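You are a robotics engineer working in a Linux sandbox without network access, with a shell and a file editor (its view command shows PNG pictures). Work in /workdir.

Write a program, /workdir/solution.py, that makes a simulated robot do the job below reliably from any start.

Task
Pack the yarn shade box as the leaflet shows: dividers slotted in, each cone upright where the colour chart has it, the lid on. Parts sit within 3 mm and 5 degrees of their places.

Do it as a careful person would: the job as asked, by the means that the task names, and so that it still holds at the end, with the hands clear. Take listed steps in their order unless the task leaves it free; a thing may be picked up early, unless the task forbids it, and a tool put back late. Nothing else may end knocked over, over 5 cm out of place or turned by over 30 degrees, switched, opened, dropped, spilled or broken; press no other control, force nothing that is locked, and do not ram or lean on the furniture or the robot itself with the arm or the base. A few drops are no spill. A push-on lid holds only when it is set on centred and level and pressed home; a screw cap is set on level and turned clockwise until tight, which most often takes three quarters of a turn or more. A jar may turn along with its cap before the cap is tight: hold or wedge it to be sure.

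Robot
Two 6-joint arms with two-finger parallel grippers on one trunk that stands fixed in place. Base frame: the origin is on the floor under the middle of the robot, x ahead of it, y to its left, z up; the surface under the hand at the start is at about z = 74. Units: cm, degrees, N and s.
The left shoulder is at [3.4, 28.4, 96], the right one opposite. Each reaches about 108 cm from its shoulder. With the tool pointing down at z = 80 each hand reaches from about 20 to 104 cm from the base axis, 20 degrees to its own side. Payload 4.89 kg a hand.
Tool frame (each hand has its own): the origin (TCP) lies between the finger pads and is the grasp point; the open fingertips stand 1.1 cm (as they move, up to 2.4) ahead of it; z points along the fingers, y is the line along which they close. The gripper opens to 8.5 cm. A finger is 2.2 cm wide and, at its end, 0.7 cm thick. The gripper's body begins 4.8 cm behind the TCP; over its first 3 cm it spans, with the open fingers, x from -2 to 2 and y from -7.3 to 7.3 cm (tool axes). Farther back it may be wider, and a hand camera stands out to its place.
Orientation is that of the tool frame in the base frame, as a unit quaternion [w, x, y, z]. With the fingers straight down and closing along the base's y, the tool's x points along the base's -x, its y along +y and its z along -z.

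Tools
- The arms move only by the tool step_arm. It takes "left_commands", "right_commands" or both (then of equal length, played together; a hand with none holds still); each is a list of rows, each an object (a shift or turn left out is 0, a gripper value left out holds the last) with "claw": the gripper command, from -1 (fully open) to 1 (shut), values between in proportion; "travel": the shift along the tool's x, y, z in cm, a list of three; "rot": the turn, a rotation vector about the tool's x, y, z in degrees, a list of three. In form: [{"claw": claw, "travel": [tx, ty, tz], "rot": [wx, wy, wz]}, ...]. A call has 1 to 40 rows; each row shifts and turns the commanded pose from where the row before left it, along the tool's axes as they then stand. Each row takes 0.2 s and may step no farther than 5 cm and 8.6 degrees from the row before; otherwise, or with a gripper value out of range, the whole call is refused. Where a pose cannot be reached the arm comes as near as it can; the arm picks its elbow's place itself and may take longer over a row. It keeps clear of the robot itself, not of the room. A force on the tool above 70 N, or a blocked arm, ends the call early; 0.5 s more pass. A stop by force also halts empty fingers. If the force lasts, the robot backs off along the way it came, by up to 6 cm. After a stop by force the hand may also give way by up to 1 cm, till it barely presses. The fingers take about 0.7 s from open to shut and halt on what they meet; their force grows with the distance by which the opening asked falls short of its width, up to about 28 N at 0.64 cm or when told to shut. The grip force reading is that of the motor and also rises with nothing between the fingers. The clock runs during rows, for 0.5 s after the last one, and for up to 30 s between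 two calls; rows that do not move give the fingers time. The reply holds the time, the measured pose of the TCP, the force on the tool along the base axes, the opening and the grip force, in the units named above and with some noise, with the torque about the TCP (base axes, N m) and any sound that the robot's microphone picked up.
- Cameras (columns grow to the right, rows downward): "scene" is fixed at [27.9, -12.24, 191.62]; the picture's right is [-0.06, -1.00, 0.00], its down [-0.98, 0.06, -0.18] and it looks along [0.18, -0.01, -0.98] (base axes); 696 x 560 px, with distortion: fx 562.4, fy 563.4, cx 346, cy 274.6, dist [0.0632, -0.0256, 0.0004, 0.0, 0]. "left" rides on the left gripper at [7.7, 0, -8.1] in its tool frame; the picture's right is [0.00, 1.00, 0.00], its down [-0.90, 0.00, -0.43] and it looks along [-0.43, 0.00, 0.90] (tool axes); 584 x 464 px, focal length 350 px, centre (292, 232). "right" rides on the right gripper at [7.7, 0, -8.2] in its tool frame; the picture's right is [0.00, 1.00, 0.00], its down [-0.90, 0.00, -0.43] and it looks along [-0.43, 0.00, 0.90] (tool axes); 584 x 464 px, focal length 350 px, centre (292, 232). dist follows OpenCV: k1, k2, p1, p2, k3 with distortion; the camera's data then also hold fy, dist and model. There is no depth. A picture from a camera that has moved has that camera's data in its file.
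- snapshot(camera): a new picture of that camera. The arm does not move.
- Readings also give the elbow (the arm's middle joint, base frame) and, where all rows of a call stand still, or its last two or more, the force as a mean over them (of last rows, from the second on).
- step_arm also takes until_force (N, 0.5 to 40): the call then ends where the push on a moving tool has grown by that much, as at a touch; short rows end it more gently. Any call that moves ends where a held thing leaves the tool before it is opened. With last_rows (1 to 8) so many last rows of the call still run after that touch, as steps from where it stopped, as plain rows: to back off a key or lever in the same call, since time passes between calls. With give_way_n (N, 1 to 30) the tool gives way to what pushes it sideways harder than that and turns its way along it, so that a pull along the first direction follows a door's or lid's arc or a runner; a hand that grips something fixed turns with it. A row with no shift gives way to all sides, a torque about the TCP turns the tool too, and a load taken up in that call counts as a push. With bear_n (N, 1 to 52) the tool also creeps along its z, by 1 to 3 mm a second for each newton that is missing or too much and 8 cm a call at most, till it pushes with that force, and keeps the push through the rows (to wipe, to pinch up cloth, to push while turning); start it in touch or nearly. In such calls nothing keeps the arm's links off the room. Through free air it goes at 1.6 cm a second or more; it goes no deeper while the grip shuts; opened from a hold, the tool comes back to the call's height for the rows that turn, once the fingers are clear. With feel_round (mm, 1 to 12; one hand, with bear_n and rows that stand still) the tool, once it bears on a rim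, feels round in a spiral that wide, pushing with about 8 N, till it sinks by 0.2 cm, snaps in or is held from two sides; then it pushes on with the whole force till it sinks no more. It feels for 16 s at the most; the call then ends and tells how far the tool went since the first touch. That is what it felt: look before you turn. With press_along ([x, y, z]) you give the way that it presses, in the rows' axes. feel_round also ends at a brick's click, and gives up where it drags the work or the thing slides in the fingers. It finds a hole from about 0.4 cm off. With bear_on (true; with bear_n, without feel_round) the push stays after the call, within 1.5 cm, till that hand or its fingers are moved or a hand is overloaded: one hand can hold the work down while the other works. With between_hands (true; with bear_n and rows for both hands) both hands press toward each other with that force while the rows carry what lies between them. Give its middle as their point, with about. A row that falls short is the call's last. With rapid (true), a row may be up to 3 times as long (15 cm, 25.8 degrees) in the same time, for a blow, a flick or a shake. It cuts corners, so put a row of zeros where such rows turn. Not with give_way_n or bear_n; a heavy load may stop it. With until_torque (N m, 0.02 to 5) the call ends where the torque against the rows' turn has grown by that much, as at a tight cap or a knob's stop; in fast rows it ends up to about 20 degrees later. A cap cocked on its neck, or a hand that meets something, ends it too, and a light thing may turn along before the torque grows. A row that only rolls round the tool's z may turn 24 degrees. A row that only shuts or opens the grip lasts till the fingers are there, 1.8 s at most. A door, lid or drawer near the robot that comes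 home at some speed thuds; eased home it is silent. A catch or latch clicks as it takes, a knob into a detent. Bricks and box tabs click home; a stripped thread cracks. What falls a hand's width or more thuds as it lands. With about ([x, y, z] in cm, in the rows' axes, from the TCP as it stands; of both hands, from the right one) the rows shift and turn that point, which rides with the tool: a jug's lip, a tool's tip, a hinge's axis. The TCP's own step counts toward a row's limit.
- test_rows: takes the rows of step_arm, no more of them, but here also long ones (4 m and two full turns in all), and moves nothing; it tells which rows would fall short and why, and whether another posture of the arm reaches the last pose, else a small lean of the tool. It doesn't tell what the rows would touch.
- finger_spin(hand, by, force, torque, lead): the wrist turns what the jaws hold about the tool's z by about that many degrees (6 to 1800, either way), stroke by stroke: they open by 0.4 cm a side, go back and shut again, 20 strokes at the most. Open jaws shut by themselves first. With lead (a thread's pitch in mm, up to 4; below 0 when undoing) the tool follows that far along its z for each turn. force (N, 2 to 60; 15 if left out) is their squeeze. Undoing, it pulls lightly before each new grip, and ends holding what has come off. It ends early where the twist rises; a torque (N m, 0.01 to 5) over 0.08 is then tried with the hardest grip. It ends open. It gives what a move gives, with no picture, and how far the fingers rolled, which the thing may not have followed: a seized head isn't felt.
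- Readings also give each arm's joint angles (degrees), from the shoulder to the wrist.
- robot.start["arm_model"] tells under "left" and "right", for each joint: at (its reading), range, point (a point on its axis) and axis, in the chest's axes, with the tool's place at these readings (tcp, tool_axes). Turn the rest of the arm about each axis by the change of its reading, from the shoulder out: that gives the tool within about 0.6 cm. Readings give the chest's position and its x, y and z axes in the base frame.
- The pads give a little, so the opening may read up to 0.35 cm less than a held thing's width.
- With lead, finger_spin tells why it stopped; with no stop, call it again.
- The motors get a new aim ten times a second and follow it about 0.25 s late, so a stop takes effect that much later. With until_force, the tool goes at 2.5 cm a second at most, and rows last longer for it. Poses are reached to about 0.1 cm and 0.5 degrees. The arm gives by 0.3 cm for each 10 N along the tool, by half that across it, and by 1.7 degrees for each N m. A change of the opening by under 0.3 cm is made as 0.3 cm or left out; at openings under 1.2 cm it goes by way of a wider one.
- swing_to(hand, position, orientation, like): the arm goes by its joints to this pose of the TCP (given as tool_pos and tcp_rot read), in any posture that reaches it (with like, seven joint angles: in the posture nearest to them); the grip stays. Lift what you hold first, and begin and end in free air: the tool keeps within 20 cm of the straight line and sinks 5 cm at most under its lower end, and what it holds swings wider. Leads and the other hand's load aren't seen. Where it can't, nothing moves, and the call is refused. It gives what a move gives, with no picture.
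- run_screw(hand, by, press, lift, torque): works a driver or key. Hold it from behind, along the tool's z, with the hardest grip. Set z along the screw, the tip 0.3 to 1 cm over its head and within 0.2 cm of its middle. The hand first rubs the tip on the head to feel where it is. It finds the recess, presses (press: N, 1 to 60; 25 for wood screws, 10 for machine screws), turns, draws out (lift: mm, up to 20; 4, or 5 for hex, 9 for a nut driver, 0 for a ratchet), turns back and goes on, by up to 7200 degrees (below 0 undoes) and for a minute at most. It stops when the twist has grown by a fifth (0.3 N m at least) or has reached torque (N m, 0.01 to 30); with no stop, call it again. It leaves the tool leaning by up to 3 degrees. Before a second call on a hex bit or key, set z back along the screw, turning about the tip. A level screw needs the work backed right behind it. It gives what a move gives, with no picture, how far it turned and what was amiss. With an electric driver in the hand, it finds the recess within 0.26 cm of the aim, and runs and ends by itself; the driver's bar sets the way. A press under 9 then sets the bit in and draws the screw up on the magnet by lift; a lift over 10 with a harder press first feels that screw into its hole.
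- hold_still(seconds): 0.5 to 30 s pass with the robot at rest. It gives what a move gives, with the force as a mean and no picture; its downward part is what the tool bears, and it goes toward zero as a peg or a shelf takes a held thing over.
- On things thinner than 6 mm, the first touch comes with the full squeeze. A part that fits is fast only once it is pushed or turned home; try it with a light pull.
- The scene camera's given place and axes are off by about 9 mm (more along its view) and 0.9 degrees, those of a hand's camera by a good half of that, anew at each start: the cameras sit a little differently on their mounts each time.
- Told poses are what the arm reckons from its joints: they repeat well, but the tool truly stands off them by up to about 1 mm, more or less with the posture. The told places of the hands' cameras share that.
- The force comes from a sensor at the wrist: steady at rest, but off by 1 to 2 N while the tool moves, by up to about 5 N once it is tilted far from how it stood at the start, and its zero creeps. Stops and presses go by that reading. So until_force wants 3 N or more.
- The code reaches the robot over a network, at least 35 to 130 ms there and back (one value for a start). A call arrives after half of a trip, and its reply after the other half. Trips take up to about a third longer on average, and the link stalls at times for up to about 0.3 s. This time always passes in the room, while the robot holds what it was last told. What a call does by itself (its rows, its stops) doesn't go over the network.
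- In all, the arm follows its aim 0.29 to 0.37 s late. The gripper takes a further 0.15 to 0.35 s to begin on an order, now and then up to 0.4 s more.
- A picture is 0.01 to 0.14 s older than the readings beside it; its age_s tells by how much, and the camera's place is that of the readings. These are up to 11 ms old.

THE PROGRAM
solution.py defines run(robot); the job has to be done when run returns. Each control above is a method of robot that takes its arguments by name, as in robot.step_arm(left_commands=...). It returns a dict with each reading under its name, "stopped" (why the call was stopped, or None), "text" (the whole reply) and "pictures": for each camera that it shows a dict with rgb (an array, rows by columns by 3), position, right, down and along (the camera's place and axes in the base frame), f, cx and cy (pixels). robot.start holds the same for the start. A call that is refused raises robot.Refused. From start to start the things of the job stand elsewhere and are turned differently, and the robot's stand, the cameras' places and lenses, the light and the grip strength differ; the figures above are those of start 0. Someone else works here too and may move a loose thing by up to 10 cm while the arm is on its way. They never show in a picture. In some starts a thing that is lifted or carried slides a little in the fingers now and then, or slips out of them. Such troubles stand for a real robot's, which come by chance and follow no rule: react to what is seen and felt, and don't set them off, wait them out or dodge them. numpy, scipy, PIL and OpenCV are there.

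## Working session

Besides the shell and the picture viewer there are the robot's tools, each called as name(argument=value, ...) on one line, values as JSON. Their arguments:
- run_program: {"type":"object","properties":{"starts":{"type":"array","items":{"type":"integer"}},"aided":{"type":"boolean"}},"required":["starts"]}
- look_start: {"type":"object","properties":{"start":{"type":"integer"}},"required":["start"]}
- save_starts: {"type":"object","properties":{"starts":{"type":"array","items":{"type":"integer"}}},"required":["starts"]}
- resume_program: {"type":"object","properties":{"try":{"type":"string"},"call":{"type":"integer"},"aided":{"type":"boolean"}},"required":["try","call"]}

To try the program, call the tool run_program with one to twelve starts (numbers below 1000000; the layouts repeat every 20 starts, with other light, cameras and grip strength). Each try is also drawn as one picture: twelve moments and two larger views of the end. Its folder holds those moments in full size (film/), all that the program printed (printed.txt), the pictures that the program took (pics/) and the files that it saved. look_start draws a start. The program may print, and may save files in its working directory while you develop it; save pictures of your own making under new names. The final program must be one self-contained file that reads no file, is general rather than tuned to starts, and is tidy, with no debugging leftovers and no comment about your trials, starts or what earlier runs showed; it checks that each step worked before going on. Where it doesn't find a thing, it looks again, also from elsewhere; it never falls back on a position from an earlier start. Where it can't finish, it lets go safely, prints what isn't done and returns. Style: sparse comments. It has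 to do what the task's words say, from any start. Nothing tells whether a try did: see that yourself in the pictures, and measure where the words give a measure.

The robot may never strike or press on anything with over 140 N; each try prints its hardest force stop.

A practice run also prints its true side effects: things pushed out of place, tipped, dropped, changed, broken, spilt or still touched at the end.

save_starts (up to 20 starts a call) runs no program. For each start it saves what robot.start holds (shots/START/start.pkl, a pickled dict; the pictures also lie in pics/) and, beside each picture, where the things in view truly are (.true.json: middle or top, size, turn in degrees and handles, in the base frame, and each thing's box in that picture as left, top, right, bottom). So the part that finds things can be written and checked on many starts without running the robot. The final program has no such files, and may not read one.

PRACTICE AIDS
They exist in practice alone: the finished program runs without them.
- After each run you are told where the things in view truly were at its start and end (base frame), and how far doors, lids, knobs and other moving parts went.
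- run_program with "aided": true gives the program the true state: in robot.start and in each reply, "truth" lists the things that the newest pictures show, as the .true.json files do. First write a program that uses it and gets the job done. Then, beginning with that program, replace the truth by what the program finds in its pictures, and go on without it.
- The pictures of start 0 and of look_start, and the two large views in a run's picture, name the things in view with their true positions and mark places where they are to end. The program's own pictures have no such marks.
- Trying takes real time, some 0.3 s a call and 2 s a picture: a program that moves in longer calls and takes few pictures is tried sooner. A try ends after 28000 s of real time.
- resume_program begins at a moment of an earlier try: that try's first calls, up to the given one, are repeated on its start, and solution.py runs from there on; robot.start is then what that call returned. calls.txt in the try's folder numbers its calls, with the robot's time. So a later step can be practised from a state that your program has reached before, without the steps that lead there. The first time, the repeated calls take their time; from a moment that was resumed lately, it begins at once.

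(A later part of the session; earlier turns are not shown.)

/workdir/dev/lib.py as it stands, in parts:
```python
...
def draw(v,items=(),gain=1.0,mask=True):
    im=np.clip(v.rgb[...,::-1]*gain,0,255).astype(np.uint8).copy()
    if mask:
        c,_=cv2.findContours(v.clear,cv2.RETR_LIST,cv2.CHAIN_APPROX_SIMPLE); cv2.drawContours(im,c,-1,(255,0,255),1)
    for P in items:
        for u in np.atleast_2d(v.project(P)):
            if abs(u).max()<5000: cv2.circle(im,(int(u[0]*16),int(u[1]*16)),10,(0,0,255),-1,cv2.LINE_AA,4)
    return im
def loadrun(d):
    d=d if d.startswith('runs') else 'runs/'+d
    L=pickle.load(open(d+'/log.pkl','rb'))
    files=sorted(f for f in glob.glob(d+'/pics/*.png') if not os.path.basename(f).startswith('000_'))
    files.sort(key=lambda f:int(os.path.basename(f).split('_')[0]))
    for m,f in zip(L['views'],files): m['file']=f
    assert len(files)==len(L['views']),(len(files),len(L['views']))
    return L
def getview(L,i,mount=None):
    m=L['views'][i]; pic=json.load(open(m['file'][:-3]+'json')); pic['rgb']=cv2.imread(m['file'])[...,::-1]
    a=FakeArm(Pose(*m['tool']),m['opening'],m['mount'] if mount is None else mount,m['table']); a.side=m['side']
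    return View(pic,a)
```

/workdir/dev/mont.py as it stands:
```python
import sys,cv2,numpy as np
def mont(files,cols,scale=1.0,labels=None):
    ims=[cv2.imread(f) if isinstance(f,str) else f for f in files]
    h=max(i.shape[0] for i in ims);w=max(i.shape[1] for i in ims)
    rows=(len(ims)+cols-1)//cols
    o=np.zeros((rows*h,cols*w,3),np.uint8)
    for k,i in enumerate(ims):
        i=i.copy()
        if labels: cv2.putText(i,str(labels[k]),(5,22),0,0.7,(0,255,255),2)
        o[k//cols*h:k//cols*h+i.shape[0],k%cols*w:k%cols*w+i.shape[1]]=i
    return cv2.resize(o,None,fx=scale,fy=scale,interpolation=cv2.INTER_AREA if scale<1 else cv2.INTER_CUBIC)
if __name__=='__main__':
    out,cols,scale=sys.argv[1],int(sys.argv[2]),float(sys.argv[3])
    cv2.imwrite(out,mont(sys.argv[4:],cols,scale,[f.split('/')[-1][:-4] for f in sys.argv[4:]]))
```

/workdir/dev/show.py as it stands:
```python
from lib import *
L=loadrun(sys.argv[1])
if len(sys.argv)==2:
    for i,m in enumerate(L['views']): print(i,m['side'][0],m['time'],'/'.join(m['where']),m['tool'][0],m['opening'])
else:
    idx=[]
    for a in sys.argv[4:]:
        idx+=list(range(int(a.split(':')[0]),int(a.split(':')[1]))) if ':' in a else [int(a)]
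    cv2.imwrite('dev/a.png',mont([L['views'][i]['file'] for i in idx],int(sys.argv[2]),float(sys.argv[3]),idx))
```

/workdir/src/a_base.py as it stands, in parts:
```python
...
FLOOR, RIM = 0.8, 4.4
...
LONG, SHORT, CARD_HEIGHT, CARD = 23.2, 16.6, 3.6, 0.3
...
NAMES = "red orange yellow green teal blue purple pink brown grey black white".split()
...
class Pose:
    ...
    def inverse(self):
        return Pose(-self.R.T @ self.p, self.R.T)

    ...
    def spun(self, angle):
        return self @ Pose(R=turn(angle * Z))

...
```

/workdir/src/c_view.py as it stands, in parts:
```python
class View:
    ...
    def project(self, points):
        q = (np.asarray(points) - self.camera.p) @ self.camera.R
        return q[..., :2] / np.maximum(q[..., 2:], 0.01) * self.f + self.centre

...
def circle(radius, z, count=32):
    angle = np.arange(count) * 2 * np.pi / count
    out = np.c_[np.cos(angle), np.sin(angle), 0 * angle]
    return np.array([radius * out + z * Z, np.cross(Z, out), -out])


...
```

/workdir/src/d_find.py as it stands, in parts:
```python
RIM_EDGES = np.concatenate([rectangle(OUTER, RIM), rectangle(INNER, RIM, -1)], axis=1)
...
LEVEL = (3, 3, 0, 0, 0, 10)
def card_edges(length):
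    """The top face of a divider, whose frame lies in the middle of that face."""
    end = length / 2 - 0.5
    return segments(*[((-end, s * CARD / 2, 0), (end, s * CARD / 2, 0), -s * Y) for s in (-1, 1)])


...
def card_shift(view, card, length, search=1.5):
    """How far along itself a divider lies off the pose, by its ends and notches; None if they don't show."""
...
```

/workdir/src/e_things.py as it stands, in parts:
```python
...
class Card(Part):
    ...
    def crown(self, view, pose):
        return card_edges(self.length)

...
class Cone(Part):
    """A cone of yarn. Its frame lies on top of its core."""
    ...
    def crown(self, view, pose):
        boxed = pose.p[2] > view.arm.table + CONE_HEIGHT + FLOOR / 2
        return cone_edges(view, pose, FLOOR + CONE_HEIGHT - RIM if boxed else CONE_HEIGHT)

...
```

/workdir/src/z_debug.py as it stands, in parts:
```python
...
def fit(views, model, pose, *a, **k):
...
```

```bash
cd /workdir; sed -n 62,103p runs/013_start3/log.txt | cut -c1-190
```

```text
 153.3       .. right ['dip', 'slot_long'] [] [57.56 -8.17 83.59] 0.29 [-0.1, 2.09, 4.93] [-0.3, -0.01, -0.01]
 154.8       .. right ['dip', 'slot_long'] [] [57.22 -8.2  84.27] 0.29 [-0.08, -0.27, 0.28] [0.05, 0.01, -0.01]
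 156.1       .. right ['dip', 'slot_long'] [] [57.25 -8.15 83.52] 0.29 [-0.07, 1.04, 2.95] [-0.27, 0.02, -0.01]
 157.5       .. right ['dip', 'slot_long'] [] [57.63 -8.27 84.3 ] 0.29 [-0.15, -0.25, 0.33] [0.0, -0.01, -0.02]
 158.8       .. right ['dip', 'slot_long'] [] [57.67 -8.21 83.49] 0.29 [0.31, 0.93, 2.48] [-0.26, 0.07, -0.03]
 160.3       .. right ['dip', 'slot_long'] [] [57.45 -8.14 84.25] 0.29 [0.02, -0.31, 0.34] [0.04, -0.01, -0.01]
 161.6       .. right ['dip', 'slot_long'] [] [57.44 -8.12 83.4 ] 0.29 [-0.07, 0.02, 1.22] [-0.07, -0.02, -0.01]
 163.0       .. right ['dip', 'slot_long'] [] [57.36 -8.13 84.26] 0.29 [0.0, -0.23, 0.46] [0.02, 0.03, -0.01]
 164.3       .. right ['dip', 'slot_long'] [] [57.35 -8.13 83.39] 0.29 [0.24, 0.04, 0.5] [-0.03, 0.03, 0.0]
 165.6       .. right ['dip', 'slot_long'] [] [57.36 -8.15 83.07] 0.29 [-0.24, -0.29, 0.36] [0.01, -0.06, 0.0]
 165.6       => P[57.31 -8.04 82.82][ 3.1 -3.1 90.2]
 165.6     dip right [P[57.31 -8.23 81.51][ 2.  -2.  90.2],P[57.26 -8.23 81.51][ 2.  -2.  90.4],P[57.36 -8.23 81.51][ 2.  -2.  89.9],P[57.21 -8.23 81.51][ 2.  -2.  90.7]] [11.6  0.  -3.6]
 166.5       .. right ['move', 'feel'] [] [57.36 -8.37 83.31] 0.29 [-0.2, -0.2, 0.4] [0.0, -0.02, 0.01]
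 167.8       .. right ['move', 'settle'] [] [57.37 -8.34 82.98] 0.29 [0.12, -0.32, 0.12] [0.04, 0.03, 0.0]
 169.0       .. right ['dip', 'slot_long'] [] [57.36 -8.38 82.39] 0.29 [0.13, -1.13, 1.27] [0.05, 0.05, 0.02]
 170.3       .. right ['dip', 'slot_long'] [] [57.38 -8.39 82.24] 0.29 [-0.16, -2.6, 4.27] [0.4, 0.08, 0.03]
 171.8       .. right ['dip', 'slot_long'] [] [57.29 -8.36 82.94] 0.29 [0.15, -0.07, 0.24] [0.0, 0.02, -0.02]
 173.1       .. right ['dip', 'slot_long'] [] [57.29 -8.39 82.18] 0.29 [-0.6, -2.36, 4.52] [0.47, -0.05, 0.02]
 174.5       .. right ['dip', 'slot_long'] [] [57.37 -8.38 82.97] 0.29 [-0.5, -0.15, -0.02] [0.02, 0.04, -0.05]
 175.8       .. right ['dip', 'slot_long'] [] [57.38 -8.41 82.12] 0.29 [-0.25, -1.42, 2.43] [0.3, 0.04, -0.01]
 177.3       .. right ['dip', 'slot_long'] [] [57.27 -8.37 82.93] 0.29 [-0.41, -0.57, 0.24] [0.07, -0.05, 0.0]
 178.6       .. right ['dip', 'slot_long'] [] [57.24 -8.39 82.06] 0.29 [-0.19, -1.02, 1.46] [0.11, -0.01, 0.03]
 179.8       .. right ['dip', 'slot_long'] [] [57.24 -8.38 81.88] 0.29 [-0.3, -1.94, 3.41] [0.39, -0.02, 0.02]
 181.3       .. right ['dip', 'slot_long'] [] [57.44 -8.35 82.94] 0.29 [-0.24, -0.15, 0.55] [-0.04, -0.03, -0.03]
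 182.6       .. right ['dip', 'slot_long'] [] [57.41 -8.36 81.82] 0.29 [0.18, -0.91, 2.64] [0.38, 0.0, 0.0]
 184.1       .. right ['dip', 'slot_long'] [] [57.34 -8.44 82.97] 0.29 [0.16, 0.03, 0.67] [-0.04, 0.02, 0.0]
 185.3       .. right ['dip', 'slot_long'] [] [57.35 -8.43 81.8 ] 0.29 [0.0, 0.0, 1.98] [-0.22, -0.1, 0.01]
 186.6       .. right ['dip', 'slot_long'] [] [57.35 -8.43 81.79] 0.29 [-1.51, -0.67, 7.94] [-0.27, -0.1, -0.01]
 186.6     press_home right None P[57.41 -7.98 78.41][ 0.   0.  90.2]
 186.6       => False
 186.6     level_card right P[ 0.   -2.85  4.4 ][  0.   0. 180.]
 191.1       !! right ['move', 'feel'] ['TOUCH'] [51.51 -8.03 85.44] 0.56 [-1.0, -0.4, 0.3] [0.12, 0.34, -0.02]
 193.6     fit gauge [v27] 0.95 [-0.   -0.08 -0.  ] [ 0.  -0.  -0.3] 
 193.6     fit track_box [v27] 0.04 [ 0.   -0.31  0.  ] [0.  0.  0.2] [59.95 -7.97 74.01]
 193.6     survey_box right
 211.9     fit gauge [v32] 0.90 [ 0.  0. -0.] [ 0.  -0.   0.1] 
 211.9     fit track_box [v32] 0.04 [0.02 0.46 0.  ] [ 0.   0.  -2.8] [ 61.68 -16.63  74.01]
 211.9     survey_box right
 221.2     fit gauge [v34] 0.90 [0.   0.01 0.  ] [-0.  -0.   0.2] 
 221.2     fit track_box [v34] 0.07 [-0.23  0.74  0.  ] [ 0.   0.  -0.2] [ 61.42 -12.42  74.01]
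 221.2     survey_box right
Trying again: the divider does not go in
```

View /workdir/runs/013_start3/film.png

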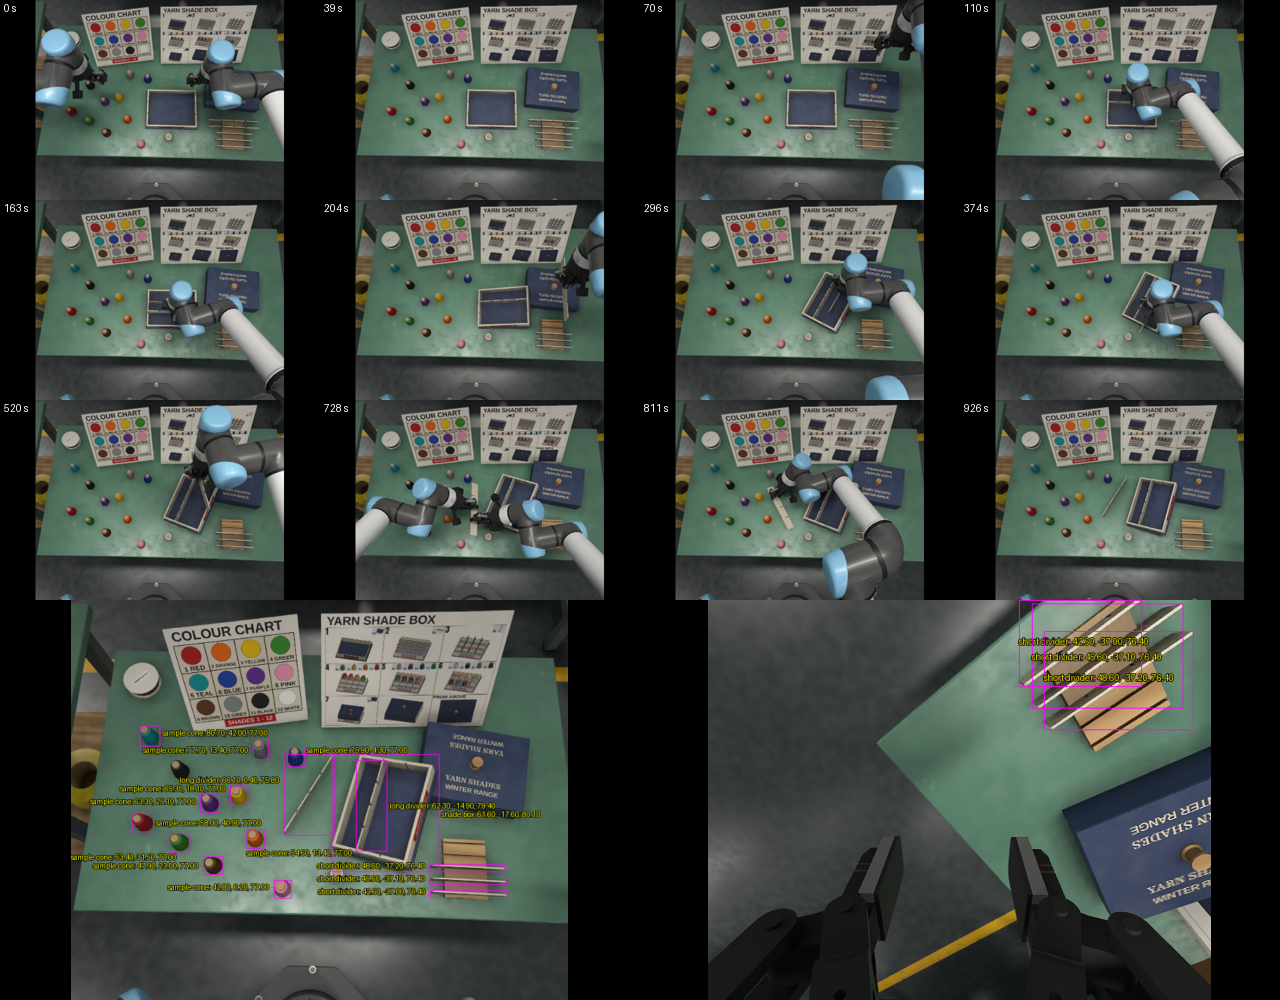

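```bash
cd /workdir; sed -n 14,62p runs/013_start3/log.txt | cut -c1-170 | grep -v "\.\. right \['move"; cat > dev/t26.py <<'E'
from lib import *
ims=[]
L=loadrun(sys.argv[1])
for i in map(int,sys.argv[2:]):
    v=getview(L,i); m=L['views'][i]
    box=Pose(*m['things'][0][3])
    cards=[(t[0],Pose(*t[3])) for t in m['things'] if 'divider' in t[0] and t[3]]
    tr=[(t['name'][:5],t['centre'],t['yaw'],t['tilt']) for t in (m['truth'] or []) if 'long' in t['name'] or 'box' in t['name']]
    print(i,m['time'],m['where'][:2],box.p,round(box.yaw,1),tr)
    ims.append(draw(v,[box(RIM_EDGES[0])]+[c(card_edges(LONG if 'long' in n else SHORT)[0]) for n,c in cards],1.2,False))
while len(ims)%3: ims.append(ims[0]*0)
cv2.imwrite('dev/a.png',np.vstack([np.hstack(ims[k:k+3]) for k in range(0,len(ims),3)]))
E
python3 dev/t26.py 013_start3 22 23 24 25 26 27
```

```text
  69.6   take [long divider,long divider]
  72.7     seize Plan(1.4 right long divider open 1.9 w 0.3 at [0.  0.  0.3] ang [-91.   0.   0.])
  77.2       fit refit [v19] 0.97 [ 0. -0.  0.] [ 0.  0. -0.] [ 51.73 -37.21  78.21]
  81.4       fit refit [v20] 0.92 [-0.  0.  0.] [ 0.  0. -0.] [ 51.72 -37.21  78.21]
  84.7   put_card right P[0.   2.85 4.4 ][0. 0. 0.]
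  92.6     fit gauge [v21] 0.91 [-0.    0.02  0.  ] [-0. -0.  0.] 
  92.6     fit track_box [v21] 0.99 [-0.04 -0.04  0.  ] [ 0.  0. -0.] [60.18 -7.96 74.01]
  94.4     dip right [P[63.04 -8.13 82.82][ 3.1 -3.1 90.1],P[62.94 -8.13 82.82][ 3.1 -3.1 90.1],P[63.14 -8.13 82.82][ 3.1 -3.1 90.1],P[62.84 -8.13 82.82][ 3.1 -3.1 90.1]]
  98.2       .. right ['dip', 'slot_long'] [] [63.   -8.21 82.83] 0.29 [0.24, -0.21, 0.35] [-0.02, 0.02, -0.01]
  99.5       .. right ['dip', 'slot_long'] [] [63.02 -8.2  82.46] 0.29 [-0.04, -0.31, 0.34] [0.04, -0.03, -0.01]
  99.5       => P[63.04 -8.13 82.82][ 3.1 -3.1 90.1]
  99.5     dip right [P[63.04 -8.2  81.51][ 2.  -2.  90.1],P[62.99 -8.2  81.51][ 2.  -2.  90.3],P[63.08 -8.2  81.51][ 2.  -2.  89.8],P[62.94 -8.2  81.51][ 2.  -2.  90.6]]
 102.9       .. right ['dip', 'slot_long'] [] [63.08 -8.31 81.47] 0.29 [-0.02, -0.61, 1.34] [0.09, -0.02, 0.0]
 104.2       .. right ['dip', 'slot_long'] [] [63.1  -8.3  81.16] 0.29 [0.04, -0.43, 0.58] [0.05, 0.04, 0.01]
 104.2       => P[63.04 -8.2  81.51][ 2.  -2.  90.1]
 104.2     press_home right P[63.03 -7.95 82.01][ 0.  -0.  90.1] P[63.03 -7.95 78.41][ 0.   0.  90.1]
 106.7       !! right ['move', 'feel'] ['TOUCH'] [63.12 -8.05 78.71] 0.29 [0.3, -0.3, 1.3] [0.1, 0.1, 0.03]
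 106.7       => True
 115.3     fit track_box [v22] 1.00 [0.02 0.09 0.  ] [0. 0. 0.] [60.27 -7.98 74.01]
 115.3     fit refit [v22] 0.94 [-0.   -0.06  0.  ] [0.  0.  0.1] [63.18 -7.97 78.41]
 115.3     in_place long divider P[0.   2.85 4.4 ][  0.   0. 180.]
 115.3       => True [-0.   -0.06  0.  ] true [63.1, -8.0, 76.6] tilt 0 yaw 90.0 err [0.08 0.03 0.01] ([60.2, -8.0, 76.2], -90.0, array([60.27, -7.98, 74.01]), -89.9)
 115.3 pack [long divider,long divider] P[0.   2.85 4.4 ][0. 0. 0.]
 115.3   in_place long divider P[0.   2.85 4.4 ][0. 0. 0.]
 115.3     => True [0.   0.06 0.  ] true [63.1, -8.0, 76.6] tilt 0 yaw 90.0 err [0.08 0.03 0.01] ([60.2, -8.0, 76.2], -90.0, array([60.27, -7.98, 74.01]), -89.9)
 115.3 pack [long divider] P[ 0.   -2.85  4.4 ][0. 0. 0.]
 115.3   in_place long divider P[ 0.   -2.85  4.4 ][0. 0. 0.]
 115.3   take [long divider]
 118.5     seize Plan(1.9 right long divider open 1.9 w 0.3 at [0.  0.  1.2] ang [-91.   0.   0.])
 123.0       fit refit [v24] 0.98 [ 0.   -0.01  0.  ] [ 0.   0.  -0.1] [ 54.73 -37.25  78.21]
 127.0       fit refit [v25] 0.95 [0.   0.03 0.  ] [ 0.  0. -0.] [ 54.7  -37.25  78.21]
 130.3   put_card right P[ 0.   -2.85  4.4 ][0. 0. 0.]
 138.2     fit gauge [v26] 0.95 [-0.    0.03  0.  ] [-0.  -0.   0.1] 
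 138.2     fit track_box [v26] 0.93 [-0.01 -0.01  0.  ] [0.  0.  0.1] [60.26 -7.97 74.01]
 140.0     dip right [P[57.41 -8.16 82.82][ 3.1 -3.1 90.2],P[57.31 -8.16 82.82][ 3.1 -3.1 90.2],P[57.51 -8.16 82.82][ 3.1 -3.1 90.2],P[57.21 -8.16 82.82][ 3.1 -3.1 90.2]]
 146.5       .. right ['dip', 'slot_long'] [] [57.43 -8.18 83.79] 0.29 [0.32, 1.16, 2.19] [-0.23, -0.01, 0.04]
 148.0       .. right ['dip', 'slot_long'] [] [57.31 -8.24 84.31] 0.29 [-0.13, -0.57, 0.13] [0.02, -0.05, -0.01]
 149.3       .. right ['dip', 'slot_long'] [] [57.36 -8.21 83.75] 0.29 [0.0, 0.63, 2.18] [-0.16, -0.03, 0.01]
 150.8       .. right ['dip', 'slot_long'] [] [57.54 -8.21 84.3 ] 0.29 [-0.06, -0.12, 0.42] [0.0, -0.03, -0.03]
 152.0       .. right ['dip', 'slot_long'] [] [57.54 -8.2  83.74] 0.29 [-0.13, 0.32, 1.24] [-0.07, -0.04, 0.01]
 153.3       .. right ['dip', 'slot_long'] [] [57.56 -8.17 83.59] 0.29 [-0.1, 2.09, 4.93] [-0.3, -0.01, -0.01]
22 115.3 ['inspect', 'put_card'] [60.185 -7.96  74.015] -89.9 [('shade', [60.2, -8.0, 76.2], -90.0, 0), ('long ', [63.1, -8.0, 76.6], 90.0, 0), ('long ', [54.6, -37.3, 76.4], -91.0, 0)]
23 118.5 ['inspect', 'take'] [60.27  -7.977 74.015] -89.9 [('shade', [60.2, -8.0, 76.2], -90.0, 0), ('long ', [63.1, -8.0, 76.6], 90.0, 0), ('long ', [54.6, -37.3, 76.4], -91.0, 0)]
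24 123.0 ['seize', 'take'] [60.27  -7.977 74.015] -89.9 [('shade', [60.2, -8.0, 76.2], -90.0, 0), ('long ', [63.1, -8.0, 76.6], 90.0, 0), ('long ', [54.6, -37.3, 76.4], -91.0, 0)]
25 127.0 ['seize', 'take'] [60.27  -7.977 74.015] -89.9 [('shade', [60.2, -8.0, 76.2], -90.0, 0), ('long ', [63.1, -8.0, 76.6], 90.0, 0), ('long ', [54.6, -37.3, 76.4], -91.0, 0)]
26 138.2 ['put_card', 'pack'] [60.27  -7.977 74.015] -89.9 [('shade', [60.2, -8.0, 76.2], -90.0, 0), ('long ', [63.1, -8.0, 76.6], 90.0, 0), ('long ', [57.3, -12.5, 83.0], 90.0, 0)]
27 193.6 ['put_card', 'pack'] [60.257 -7.969 74.015] -89.8 [('shade', [60.3, -13.5, 79.7], -90.0, 17), ('long ', [63.1, -13.4, 80.1], 90.0, 17), ('long ', [57.4, -12.4, 85.4], 90.0, 5)]
```

View /workdir/dev/a.png

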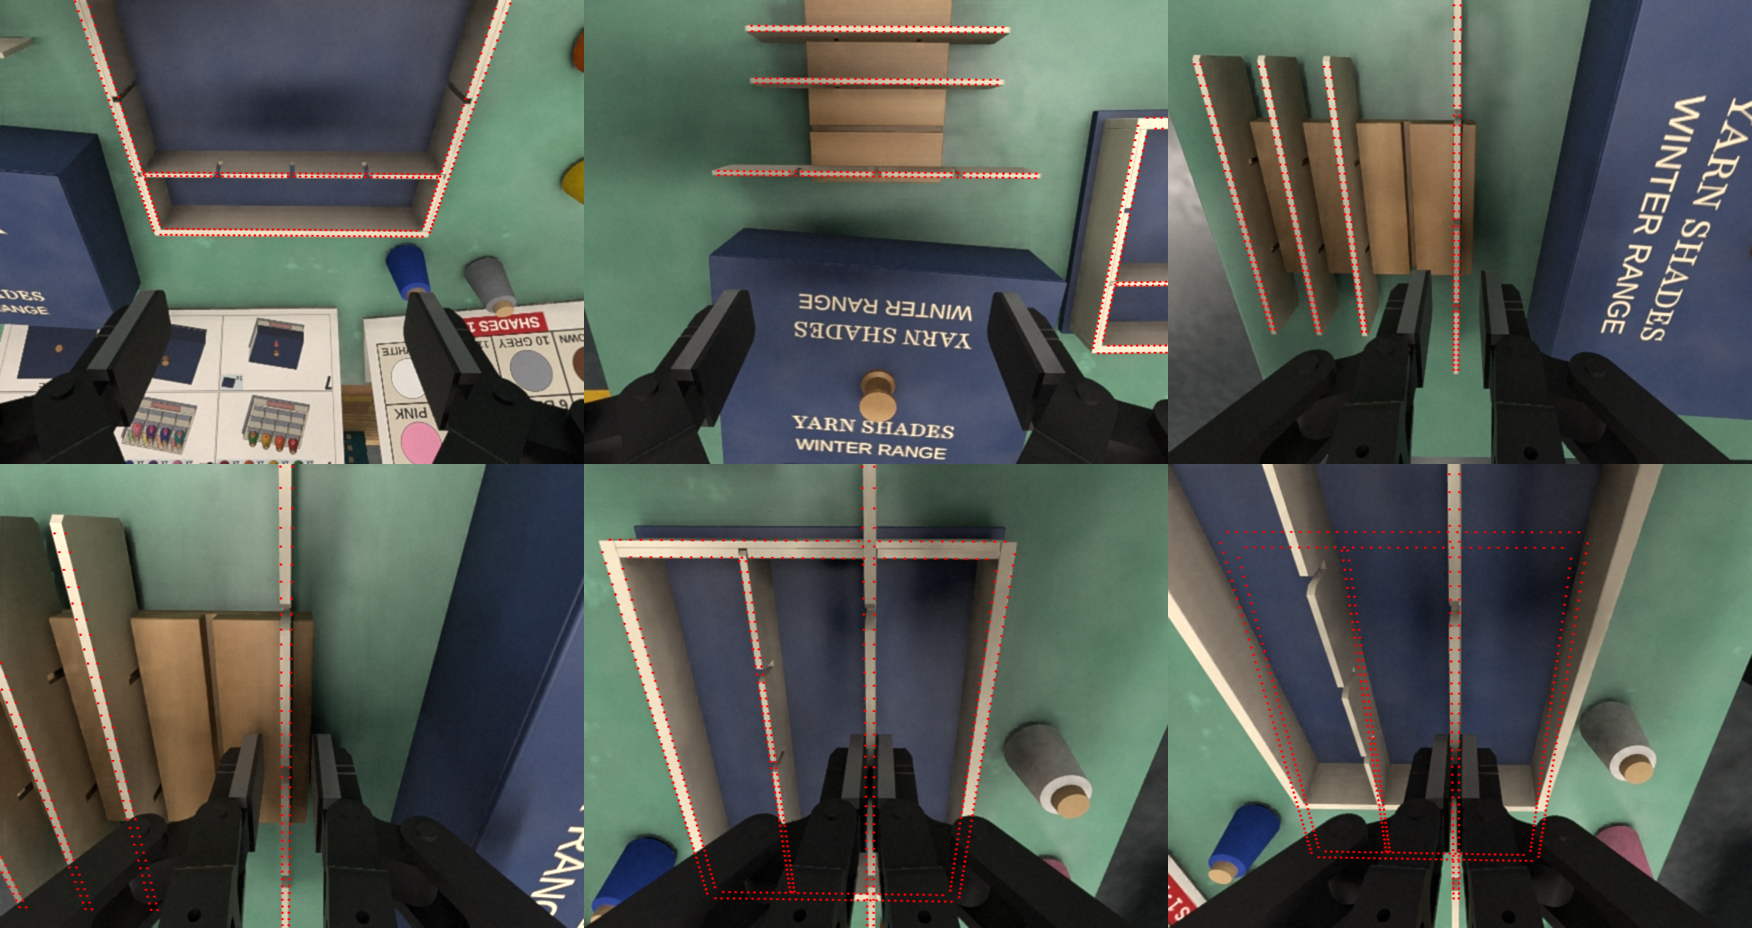

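```bash
cd /workdir; cat > dev/t27.py <<'E'
from lib import *
ims=[]
for run,ids in (('013_start3',(21,26)),('010_start1',(22,37)),('013_start5',(21,26))):
  L=loadrun(run)
  for i in ids:
    v=getview(L,i); m=L['views'][i]
    box,sh=fit([v],RIM_EDGES,Pose(*m['things'][0][3]),LEVEL,(10,4,2))
    eye=box.inverse()(v.camera.p); sx=np.sign(eye[0]); sy=-np.sign(eye[1])
    t=np.arange(-1,1,0.005)
    pts=np.stack(np.broadcast_arrays(sx*(11.6-t[:,None]),sy*2.85+t[None,:],RIM),-1)
    raw=cv2.imread(m['file']); px=v.project(box(pts)).astype(np.float32)
    im=cv2.remap(raw,px,None,cv2.INTER_CUBIC); im=np.clip(im*1.4,0,255).astype(np.uint8)
    for k in range(0,400,20):
        cv2.line(im,(0,k),(12 if k%100 else 25,k),(0,0,255)); cv2.line(im,(k,0),(k,12 if k%100 else 25),(0,0,255))
    ims.append(im); print(run,i,m['where'][0],eye,sh)
cv2.imwrite('dev/a.png',np.vstack([np.hstack(ims[0::2]),np.hstack(ims[1::2])]))
E
python3 dev/t27.py
```

```text
013_start3 21 put_card [12.611  2.477 20.187] 0.9751243781094527
013_start3 26 put_card [12.412 -3.221 20.983] 0.9215686274509803
010_start1 22 put_card [12.378  2.88  19.74 ] 0.9502487562189055
010_start1 37 put_card [12.388 -2.799 20.514] 0.9278846153846154
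013_start5 21 put_card [12.042  2.753 18.601] 0.9790575916230366
013_start5 26 put_card [11.892 -3.028 19.464] 0.9804878048780488
```

View /workdir/dev/a.png

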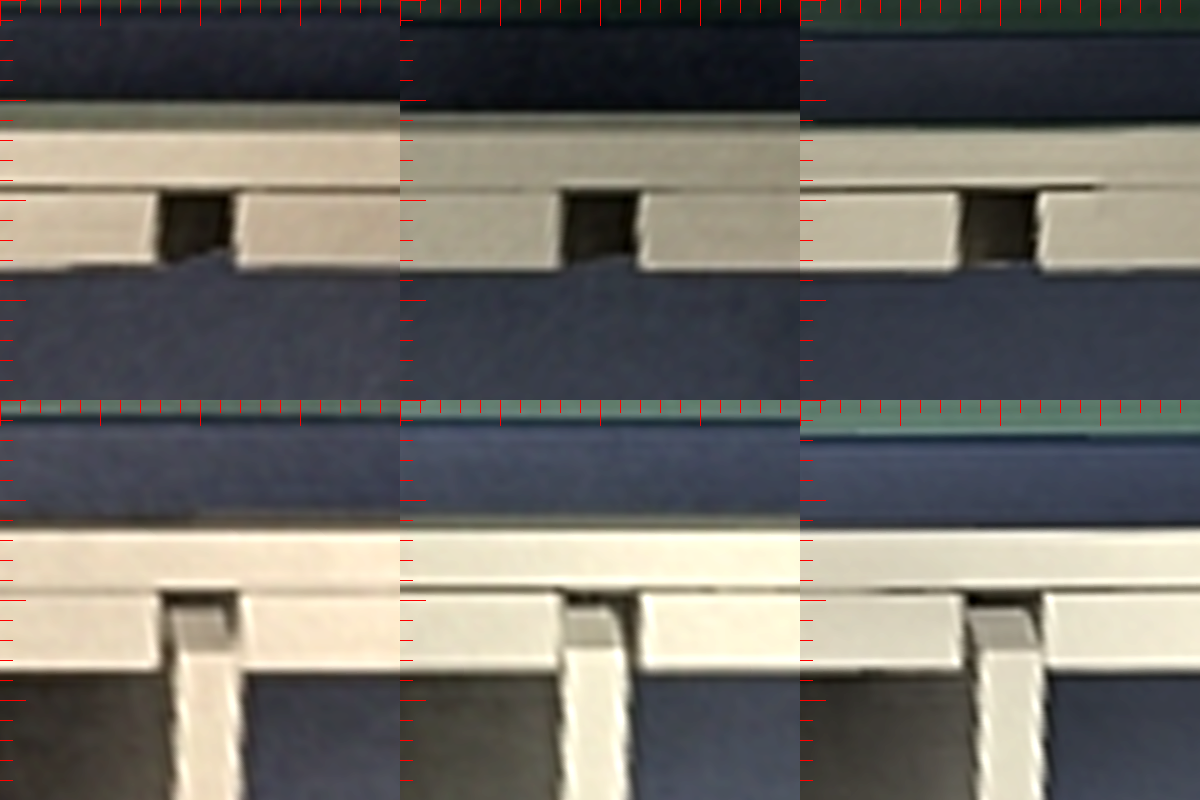

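```bash
cd /workdir; python3 dev/show.py 013_start3 | sed -n 95,108p | cut -c1-120; python3 dev/show.py 013_start3 3 1 97 99 100 101 102 103; sed -n 260,274p runs/013_start3/log.txt | cut -c1-200
```

```text
94 r 523.9 put_card/pack/persist/pack_cards [ 57.55 -17.38  85.15] 0.29
95 r 527.4 inspect/survey_box/put_card/pack [ 62.54 -16.53 112.55] 0.29
96 r 544.2 inspect/examine/hunt/pack [62.87  3.93 97.02] 8.48
97 r 548.0 inspect/examine/hunt/pack [70.5   2.19 96.92] 8.48
98 r 550.5 inspect/examine/hunt/pack [60.24 -2.59 96.66] 8.48
99 r 554.3 inspect/examine/hunt/pack [66.79 -4.78 97.01] 8.48
100 r 561.4 seize/take/pack/persist [55.92  3.19 86.49] 5.2
101 r 566.4 seize/take/pack/persist [55.91  3.19 76.6 ] 5.2
102 r 580.3 hand_over/pack/persist/pack_cards [59.24 -1.6  91.02] 3.6
103 l 584.3 seize/hand_over/pack/persist [49.13  5.43 97.51] 1.93
104 r 617.8 inspect/examine/hunt/pack [57.02  5.23 97.  ] 8.51
105 r 621.6 inspect/examine/hunt/pack [64.83  3.95 97.04] 8.51
106 r 624.2 inspect/examine/hunt/pack [54.79 -1.4  96.61] 8.51
107 r 628.0 inspect/examine/hunt/pack [61.53 -3.21 96.97] 8.51
 554.3         fit identify [v96,v97,v98,v99] 0.81 [-0.48 -0.61 -0.06] [7.  0.2 0.8] [67.47 -1.26 74.24]
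 554.3         => long divider True (array([64.9 , -1.87, 74.23]), 'up', array([-0.49, -0.87, -0.  ]), 'yaw 150') true [64.8, -1.9, 74.1] tilt 90 yaw -30.0 err [0.1  0.03 0.13]
 554.3   in_place long divider P[ 0.   -2.85  4.4 ][0. 0. 0.]
 554.3   take [long divider]
 554.3     seize Plan(6.7 right long divider open 5.2 w 3.6 at [10.3 -2.4 -1.8] ang [-30.  -0.   0.])
 561.4       fit refit [v100] 0.98 [-0.02  0.01 -0.01] [0. 0. 0.] [64.03 -3.43 74.21]
 566.4       fit refit [v101] 0.98 [-0.   -0.03  0.02] [0. 0. 0.] [64.03 -3.45 74.24]
 567.9       !! right ['move', 'feel'] ['TOUCH'] [55.93  3.23 76.11] 5.2 [0.2, -0.8, 1.2] [0.09, 0.03, 0.0]
 571.8   hand_over right
 580.3     fit gauge [v102] 0.85 [ 0.2  -0.53 -0.05] [9.3 0.2 0.4] 
 580.3     seize Plan(2.3 left long divider open 1.9 w 0.3 at [0.  0.  0.3] ang [  0.   1. -35.])
 584.3       fit refit [v103] 1.00 [  -0.02    1.67 -242.68] [ 0.  0. -0.] [  47.22 -138.6  -107.51]
 590.7       !! left ['move', 'feel'] ['TOUCH'] [49.03 -2.08 86.84] 1.96 [3.0, 1.2, 3.2] [0.1, 0.33, -0.25]
Trying again: the long divider is not where it was
 592.8 withdraw
```

View /workdir/dev/a.png

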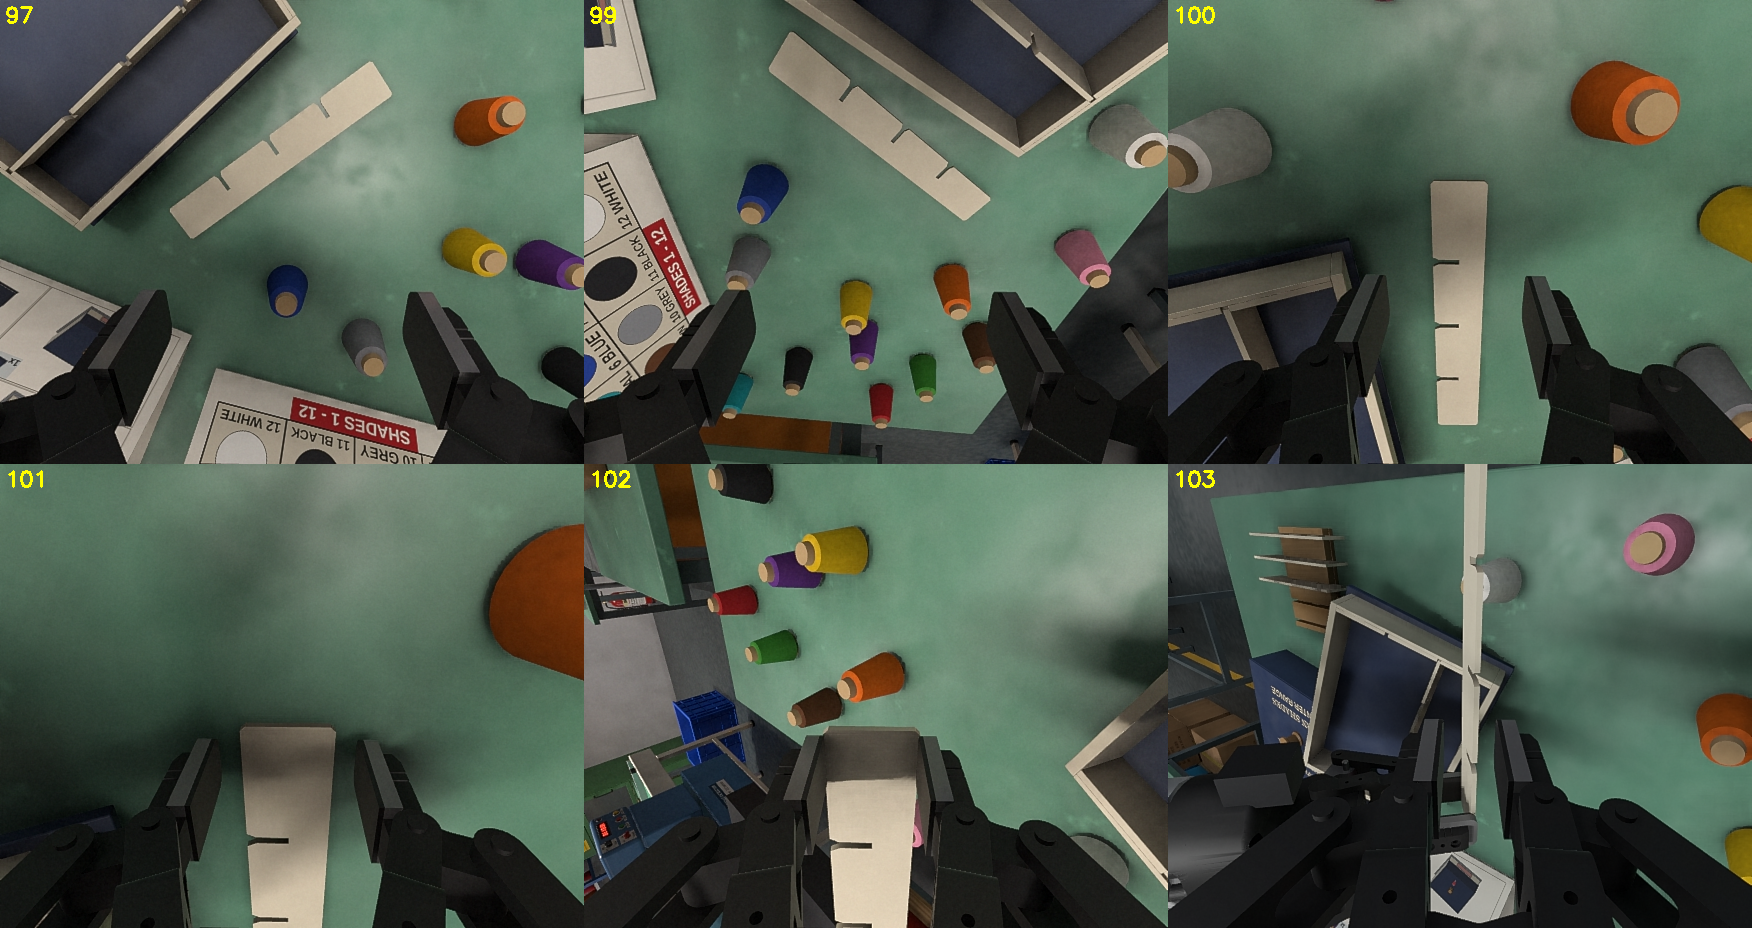

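```bash
cd /workdir; cat > dev/t28.py <<'E'
from lib import *
for run in sys.argv[1:]:
  L=loadrun(run); V=L['views']
  for i,m in enumerate(V):
    if m['where'][0]=='put_card' and V[i-1]['where'][0]=='seize' and V[i-3]['where'][1]=='take':
        k=[n for n,t in enumerate(m['things']) if 'divider' in t[0] and t[3] and t[3][0][2]>82][0]
        ln=LONG if 'long' in m['things'][k][0] else SHORT
        out=[]
        for j in (i-2,i-1,i):
            v=getview(L,j); P=Pose(*V[j]['things'][k][3])
            if (v.tool.inverse()@P).R[0,0]>0: P=P.spun(180)
            s=card_shift(v,P,ln); out.append(s if s is None else round(s,3))
        v=getview(L,i); b0=Pose(*m['things'][0][3]); b1=Pose(*V[i+1]['things'][0][3]); b2=Pose(*V[i+2]['things'][0][3])
        print(run,i,m['things'][k][0][:5],out,'box at lookout',((b1.p-b0.p)@P.R).round(2)[:2],'after',((b2.p-b1.p)@P.R).round(2)[:2],'tcp above top %.2f'%(v.tool.p[2]-P.p[2]))
E
python3 dev/t28.py 010_start0 010_start1 013_start1 013_start2 013_start3 013_start5
```

```text
010_start0 21 long  [0.006, 0.014, -0.114] box at lookout [-0.02 -0.01] after [0.03 0.06] tcp above top 0.30
010_start0 26 long  [0.03, 0.04, -0.081] box at lookout [ 0.02 -0.07] after [0.03 0.13] tcp above top 0.34
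010_start0 31 short [-0.044, 0.04, 0.043] box at lookout [0.01 0.03] after [-0.02  0.02] tcp above top 0.40
010_start0 36 short [-0.053, -0.006, -0.011] box at lookout [ 0.01 -0.02] after [0.01 0.01] tcp above top 0.30
010_start0 41 short [-0.043, 0.022, 0.014] box at lookout [-0.01 -0.03] after [-0.01  0.01] tcp above top 0.34
010_start1 22 long  [-0.045, -0.045, 0.023] box at lookout [0.03 0.  ] after [ 0.18 -0.26] tcp above top 0.31
010_start1 32 long  [-0.032, 0.0, -0.003] box at lookout [0.   0.02] after [ 0.13 -0.13] tcp above top 0.28
010_start1 37 long  [-0.06, -0.046, -0.058] box at lookout [-0.   -0.03] after [0.01 0.03] tcp above top 1.17
010_start1 42 short [-0.093, -0.049, -0.036] box at lookout [ 0.01 -0.01] after [0.01 0.02] tcp above top 0.32
010_start1 47 short [-0.111, -0.051, -0.032] box at lookout [ 0.02 -0.03] after [0.01 0.03] tcp above top 0.19
010_start1 52 short [-0.078, -0.047, -0.021] box at lookout [-0.03 -0.01] after [ 0.02 -0.01] tcp above top 0.35
013_start1 22 long  [-0.022, -0.028, 0.037] box at lookout [0.02 0.01] after [-0.06 -0.03] tcp above top 0.28
013_start1 27 long  [-0.013, -0.014, -0.031] box at lookout [ 0.03 -0.03] after [-0.16 -0.05] tcp above top 1.22
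013_start1 32 short [-0.058, -0.034, 0.016] box at lookout [-0.02 -0.01] after [0.01 0.04] tcp above top 0.31
013_start1 37 short [-0.027, 0.002, 0.038] box at lookout [ 0.01 -0.05] after [0.03 0.07] tcp above top 0.26
013_start1 42 short [-0.039, 0.018, 0.053] box at lookout [-0.03 -0.05] after [0.02 0.04] tcp above top 0.26
013_start2 23 long  [-0.004, 0.003, 0.018] box at lookout [-0.01  0.  ] after [-0.09 -0.01] tcp above top 0.23
013_start2 28 long  [-0.028, 0.022, 0.053] box at lookout [-0.01  0.  ] after [-0.15  0.05] tcp above top 0.29
013_start2 33 short [-0.068, -0.014, -0.089] box at lookout [ 0.01 -0.05] after [-0.02 -0.01] tcp above top 0.33
013_start2 38 short [-0.079, -0.059, -0.142] box at lookout [0.02 0.  ] after [-0.01  0.01] tcp above top 0.27
013_start2 43 short [-0.077, -0.041, -0.11] box at lookout [ 0.01 -0.01] after [-0.02  0.01] tcp above top 0.31
013_start3 21 long  [-0.004, 0.078, 0.106] box at lookout [0.04 0.04] after [-0.02 -0.09] tcp above top 0.31
013_start3 26 long  [0.068, 0.102, 0.118] box at lookout [0.01 0.01] after [0. 0.] tcp above top 1.17
013_start3 43 long  [-0.01, -0.011, 0.669] box at lookout [0. 0.] after [-4.44 -1.71] tcp above top 0.28
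013_start3 58 long  [0.003, 0.093, 0.002] box at lookout [0. 0.] after [-0.07 -0.02] tcp above top 0.35
013_start3 73 long  [0.031, 0.116, 0.099] box at lookout [0. 0.] after [-0.08 -0.04] tcp above top 0.36
013_start3 88 long  [0.027, 0.076, 0.03] box at lookout [0. 0.] after [-0.1  -0.06] tcp above top 0.32
013_start5 21 long  [0.002, 0.04, -0.044] box at lookout [0.02 0.02] after [-0.1  -0.05] tcp above top 0.31
013_start5 26 long  [0.042, 0.078, -0.008] box at lookout [0.02 0.06] after [-0.07 -0.03] tcp above top 1.21
013_start5 31 short [-0.053, 0.057, 0.019] box at lookout [-0.02 -0.01] after [-0.02 -0.01] tcp above top 0.21
013_start5 36 short [-0.04, 0.086, 0.04] box at lookout [0.03 0.02] after [-0.01 -0.01] tcp above top 0.33
013_start5 41 short [-0.023, 0.101, 0.078] box at lookout [ 0.01 -0.02] after [0.   0.03] tcp above top 0.31
```

```bash
cd /workdir; sed -n 312,322p runs/013_start2/log.txt | cut -c1-170; sed -n 446,481p runs/013_start2/log.txt | cut -c1-150 | grep -v "fit identify"; cat > dev/t29.py <<'E'
from lib import *
ims=[]
L=loadrun(sys.argv[1]); name=sys.argv[2]
for i in map(int,sys.argv[3:]):
    v=getview(L,i); m=L['views'][i]; n=L['views'][i+1]
    c=Cone(NAMES.index(name)); box=Pose(*m['things'][0][3])
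    P=Pose(*[t for t in n['things'] if t[0]==name+' cone'][0][3])
    im=draw(v,[],1.3); u=v.project(P.p).astype(int); x0,y0=max(u[0]-90,0),max(u[1]-110,0)
    for pose in (None,P):
        a=cv2.resize(im[y0:y0+180,x0:x0+180],None,fx=3,fy=3,interpolation=cv2.INTER_CUBIC)
        if pose:
            for q in (v.project(pose(c.crown(v,pose)[0]))-[x0,y0]+.5)*3: cv2.circle(a,(int(q[0]),int(q[1])),2,(0,0,255),-1)
        ims.append(a)
cv2.imwrite('dev/a.png',np.vstack([np.hstack(ims[0::2]),np.hstack(ims[1::2])]))
E
python3 dev/t29.py 013_start2 grey 84 85 88
```

```text
 528.4       fit refit [v81] 0.88 [-0.04  0.03  0.  ] [0. 0. 0.] [41.61 25.67 79.94]
 532.2       fit refit [v82] 0.85 [0.02 0.02 0.  ] [0. 0. 0.] [41.63 25.7  79.94]
 535.2   put_cone left P[-2.85 -5.7   6.8 ][0. 0. 0.]
 540.2     fit gauge [v83] 0.81 [ 0.09 -0.01 -0.03] [ 0.2  0.9 -0. ] 
 540.2     fit track_box [v83] 0.94 [ 0.   -0.02  0.  ] [ 0.  0. -0.] [ 55.15 -10.46  73.94]
 546.0     !! left ['move', 'feel'] ['TOUCH'] [58.84 -5.23 80.97] 3.17 [-1.0, 0.7, 0.8] [-0.11, -0.18, 0.03]
 549.8     fit track_box [v84] 0.96 [0.01 0.03 0.  ] [0. 0. 0.] [ 55.14 -10.49  73.94]
 549.8     fit refit [v84] 0.52 [0.45 0.06 0.  ] [0. 0. 0.] [58.94 -5.73 80.74]
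 549.8 pack [grey cone] P[-2.85 -5.7   6.8 ][0. 0. 0.]
 549.8   in_place grey cone P[-2.85 -5.7   6.8 ][0. 0. 0.]
 549.8     => False [-0.17  0.42  0.  ] true [58.8, -5.3, 77.8] tilt 0 yaw 91.0 err [ 0.14 -0.44 -0.06] ([55.1, -10.4, 76.2], 171.0, array([ 55.14, -10.49,  73.94]), 171.
 778.7   put_cone left P[ 2.85 -5.7   6.8 ][0. 0. 0.]
 781.5     !! left ['move', 'travel'] ['stopped in row 11 (left hand): the held thing left the tool; the commanded pose is now the measured one'] [59.
Trying again: the black cone slipped out
 781.5 withdraw
 781.5 pack [black cone] P[ 2.85 -5.7   6.8 ][0. 0. 0.]
 781.5   hunt black cone
 784.5   in_place black cone P[ 2.85 -5.7   6.8 ][0. 0. 0.]
 784.5   take [black cone]
 784.5     seize Plan(0.0 left black cone open 4.7 w 3.0 at [0.  0.  0.3] ang [-15.   0.   0.])
 787.4       fit refit [v124] 0.97 [ 0.03 -0.    0.  ] [0. 0. 0.] [65.08  6.04 79.94]
 791.4       fit refit [v125] 0.89 [0.   0.01 0.  ] [0. 0. 0.] [65.09  6.05 79.94]
 794.5   put_cone left P[ 2.85 -5.7   6.8 ][0. 0. 0.]
 798.0     fit gauge [v126] 0.81 [ 0.03 -0.01  0.  ] [0.3 0.5 0. ] 
 798.0     fit track_box [v126] 0.99 [-0.04 -0.01  0.  ] [0. 0. 0.] [ 55.16 -10.47  73.94]
 804.0     !! left ['move', 'feel'] ['TOUCH'] [53.22 -4.45 80.96] 3.17 [-0.2, 1.3, -0.1] [-0.18, -0.07, 0.05]
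 807.5     fit track_box [v127] 0.99 [-0.    0.02  0.  ] [ 0.  0. -0.] [ 55.16 -10.49  73.94]
 807.5     fit refit [v127] 0.82 [ 0.02 -0.04  0.  ] [0. 0. 0.] [53.22 -4.47 80.74]
 807.5 pack [black cone] P[ 2.85 -5.7   6.8 ][0. 0. 0.]
 807.5   in_place black cone P[ 2.85 -5.7   6.8 ][0. 0. 0.]
 807.5     => True [-0.01  0.04  0.  ] true [52.3, -10.0, 77.8] tilt 0 yaw -13.0 err [ 0.93  5.53 -0.06] ([55.1, -10.4, 76.2], 171.0, array([ 55.16, -
 807.5 pack [white cone] P[ 8.55 -5.7   6.8 ][0. 0. 0.]
 807.5   in_place white cone P[ 8.55 -5.7   6.8 ][0. 0. 0.]
 807.5   take [white cone]
 807.5     seize Plan(0.0 left white cone open 4.7 w 3.0 at [0.  0.  0.3] ang [-30.   0.   0.])
 810.1       fit refit [v128] 0.95 [-0.04  0.06  0.  ] [0. 0. 0.] [ 74.14 -11.39  79.94]
 814.1       fit refit [v129] 0.86 [-0. -0.  0.] [0. 0. 0.] [ 74.14 -11.39  79.94]
 817.3   put_cone left P[ 8.55 -5.7   6.8 ][0. 0. 0.]
 821.3     fit gauge [v130] 0.81 [ 0.03 -0.02  0.01] [ 0.3  0.7 -0. ] 
 821.3     fit track_box [v130] 0.99 [ 0.02 -0.03  0.  ] [0. 0. 0.] [ 55.15 -10.46  73.94]
 827.1     !! left ['move', 'feel'] ['TOUCH'] [47.7  -3.63 80.98] 3.12 [-0.5, -0.4, 0.4] [0.04, -0.09, 0.04]
 830.7     fit track_box [v131] 0.96 [-0.01  0.02  0.  ] [ 0.  0. -0.] [ 55.16 -10.48  73.94]
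 830.7     fit refit [v131] 0.90 [ 0.17 -0.05  0.  ] [0. 0. 0.] [47.73 -3.64 80.74]
 830.7 pack [white cone] P[ 8.55 -5.7   6.8 ][0. 0. 0.]
 830.7   in_place white cone P[ 8.55 -5.7   6.8 ][0. 0. 0.]
 830.7     => True [-0.15  0.09  0.  ] true [46.7, -9.1, 77.8] tilt 0 yaw -107.0 err [ 1.03  5.46 -0.06] ([55.1, -10.4, 76.2], 171.0, array([ 55.16, -
Stopped: the lid stays off while cones are missing
```

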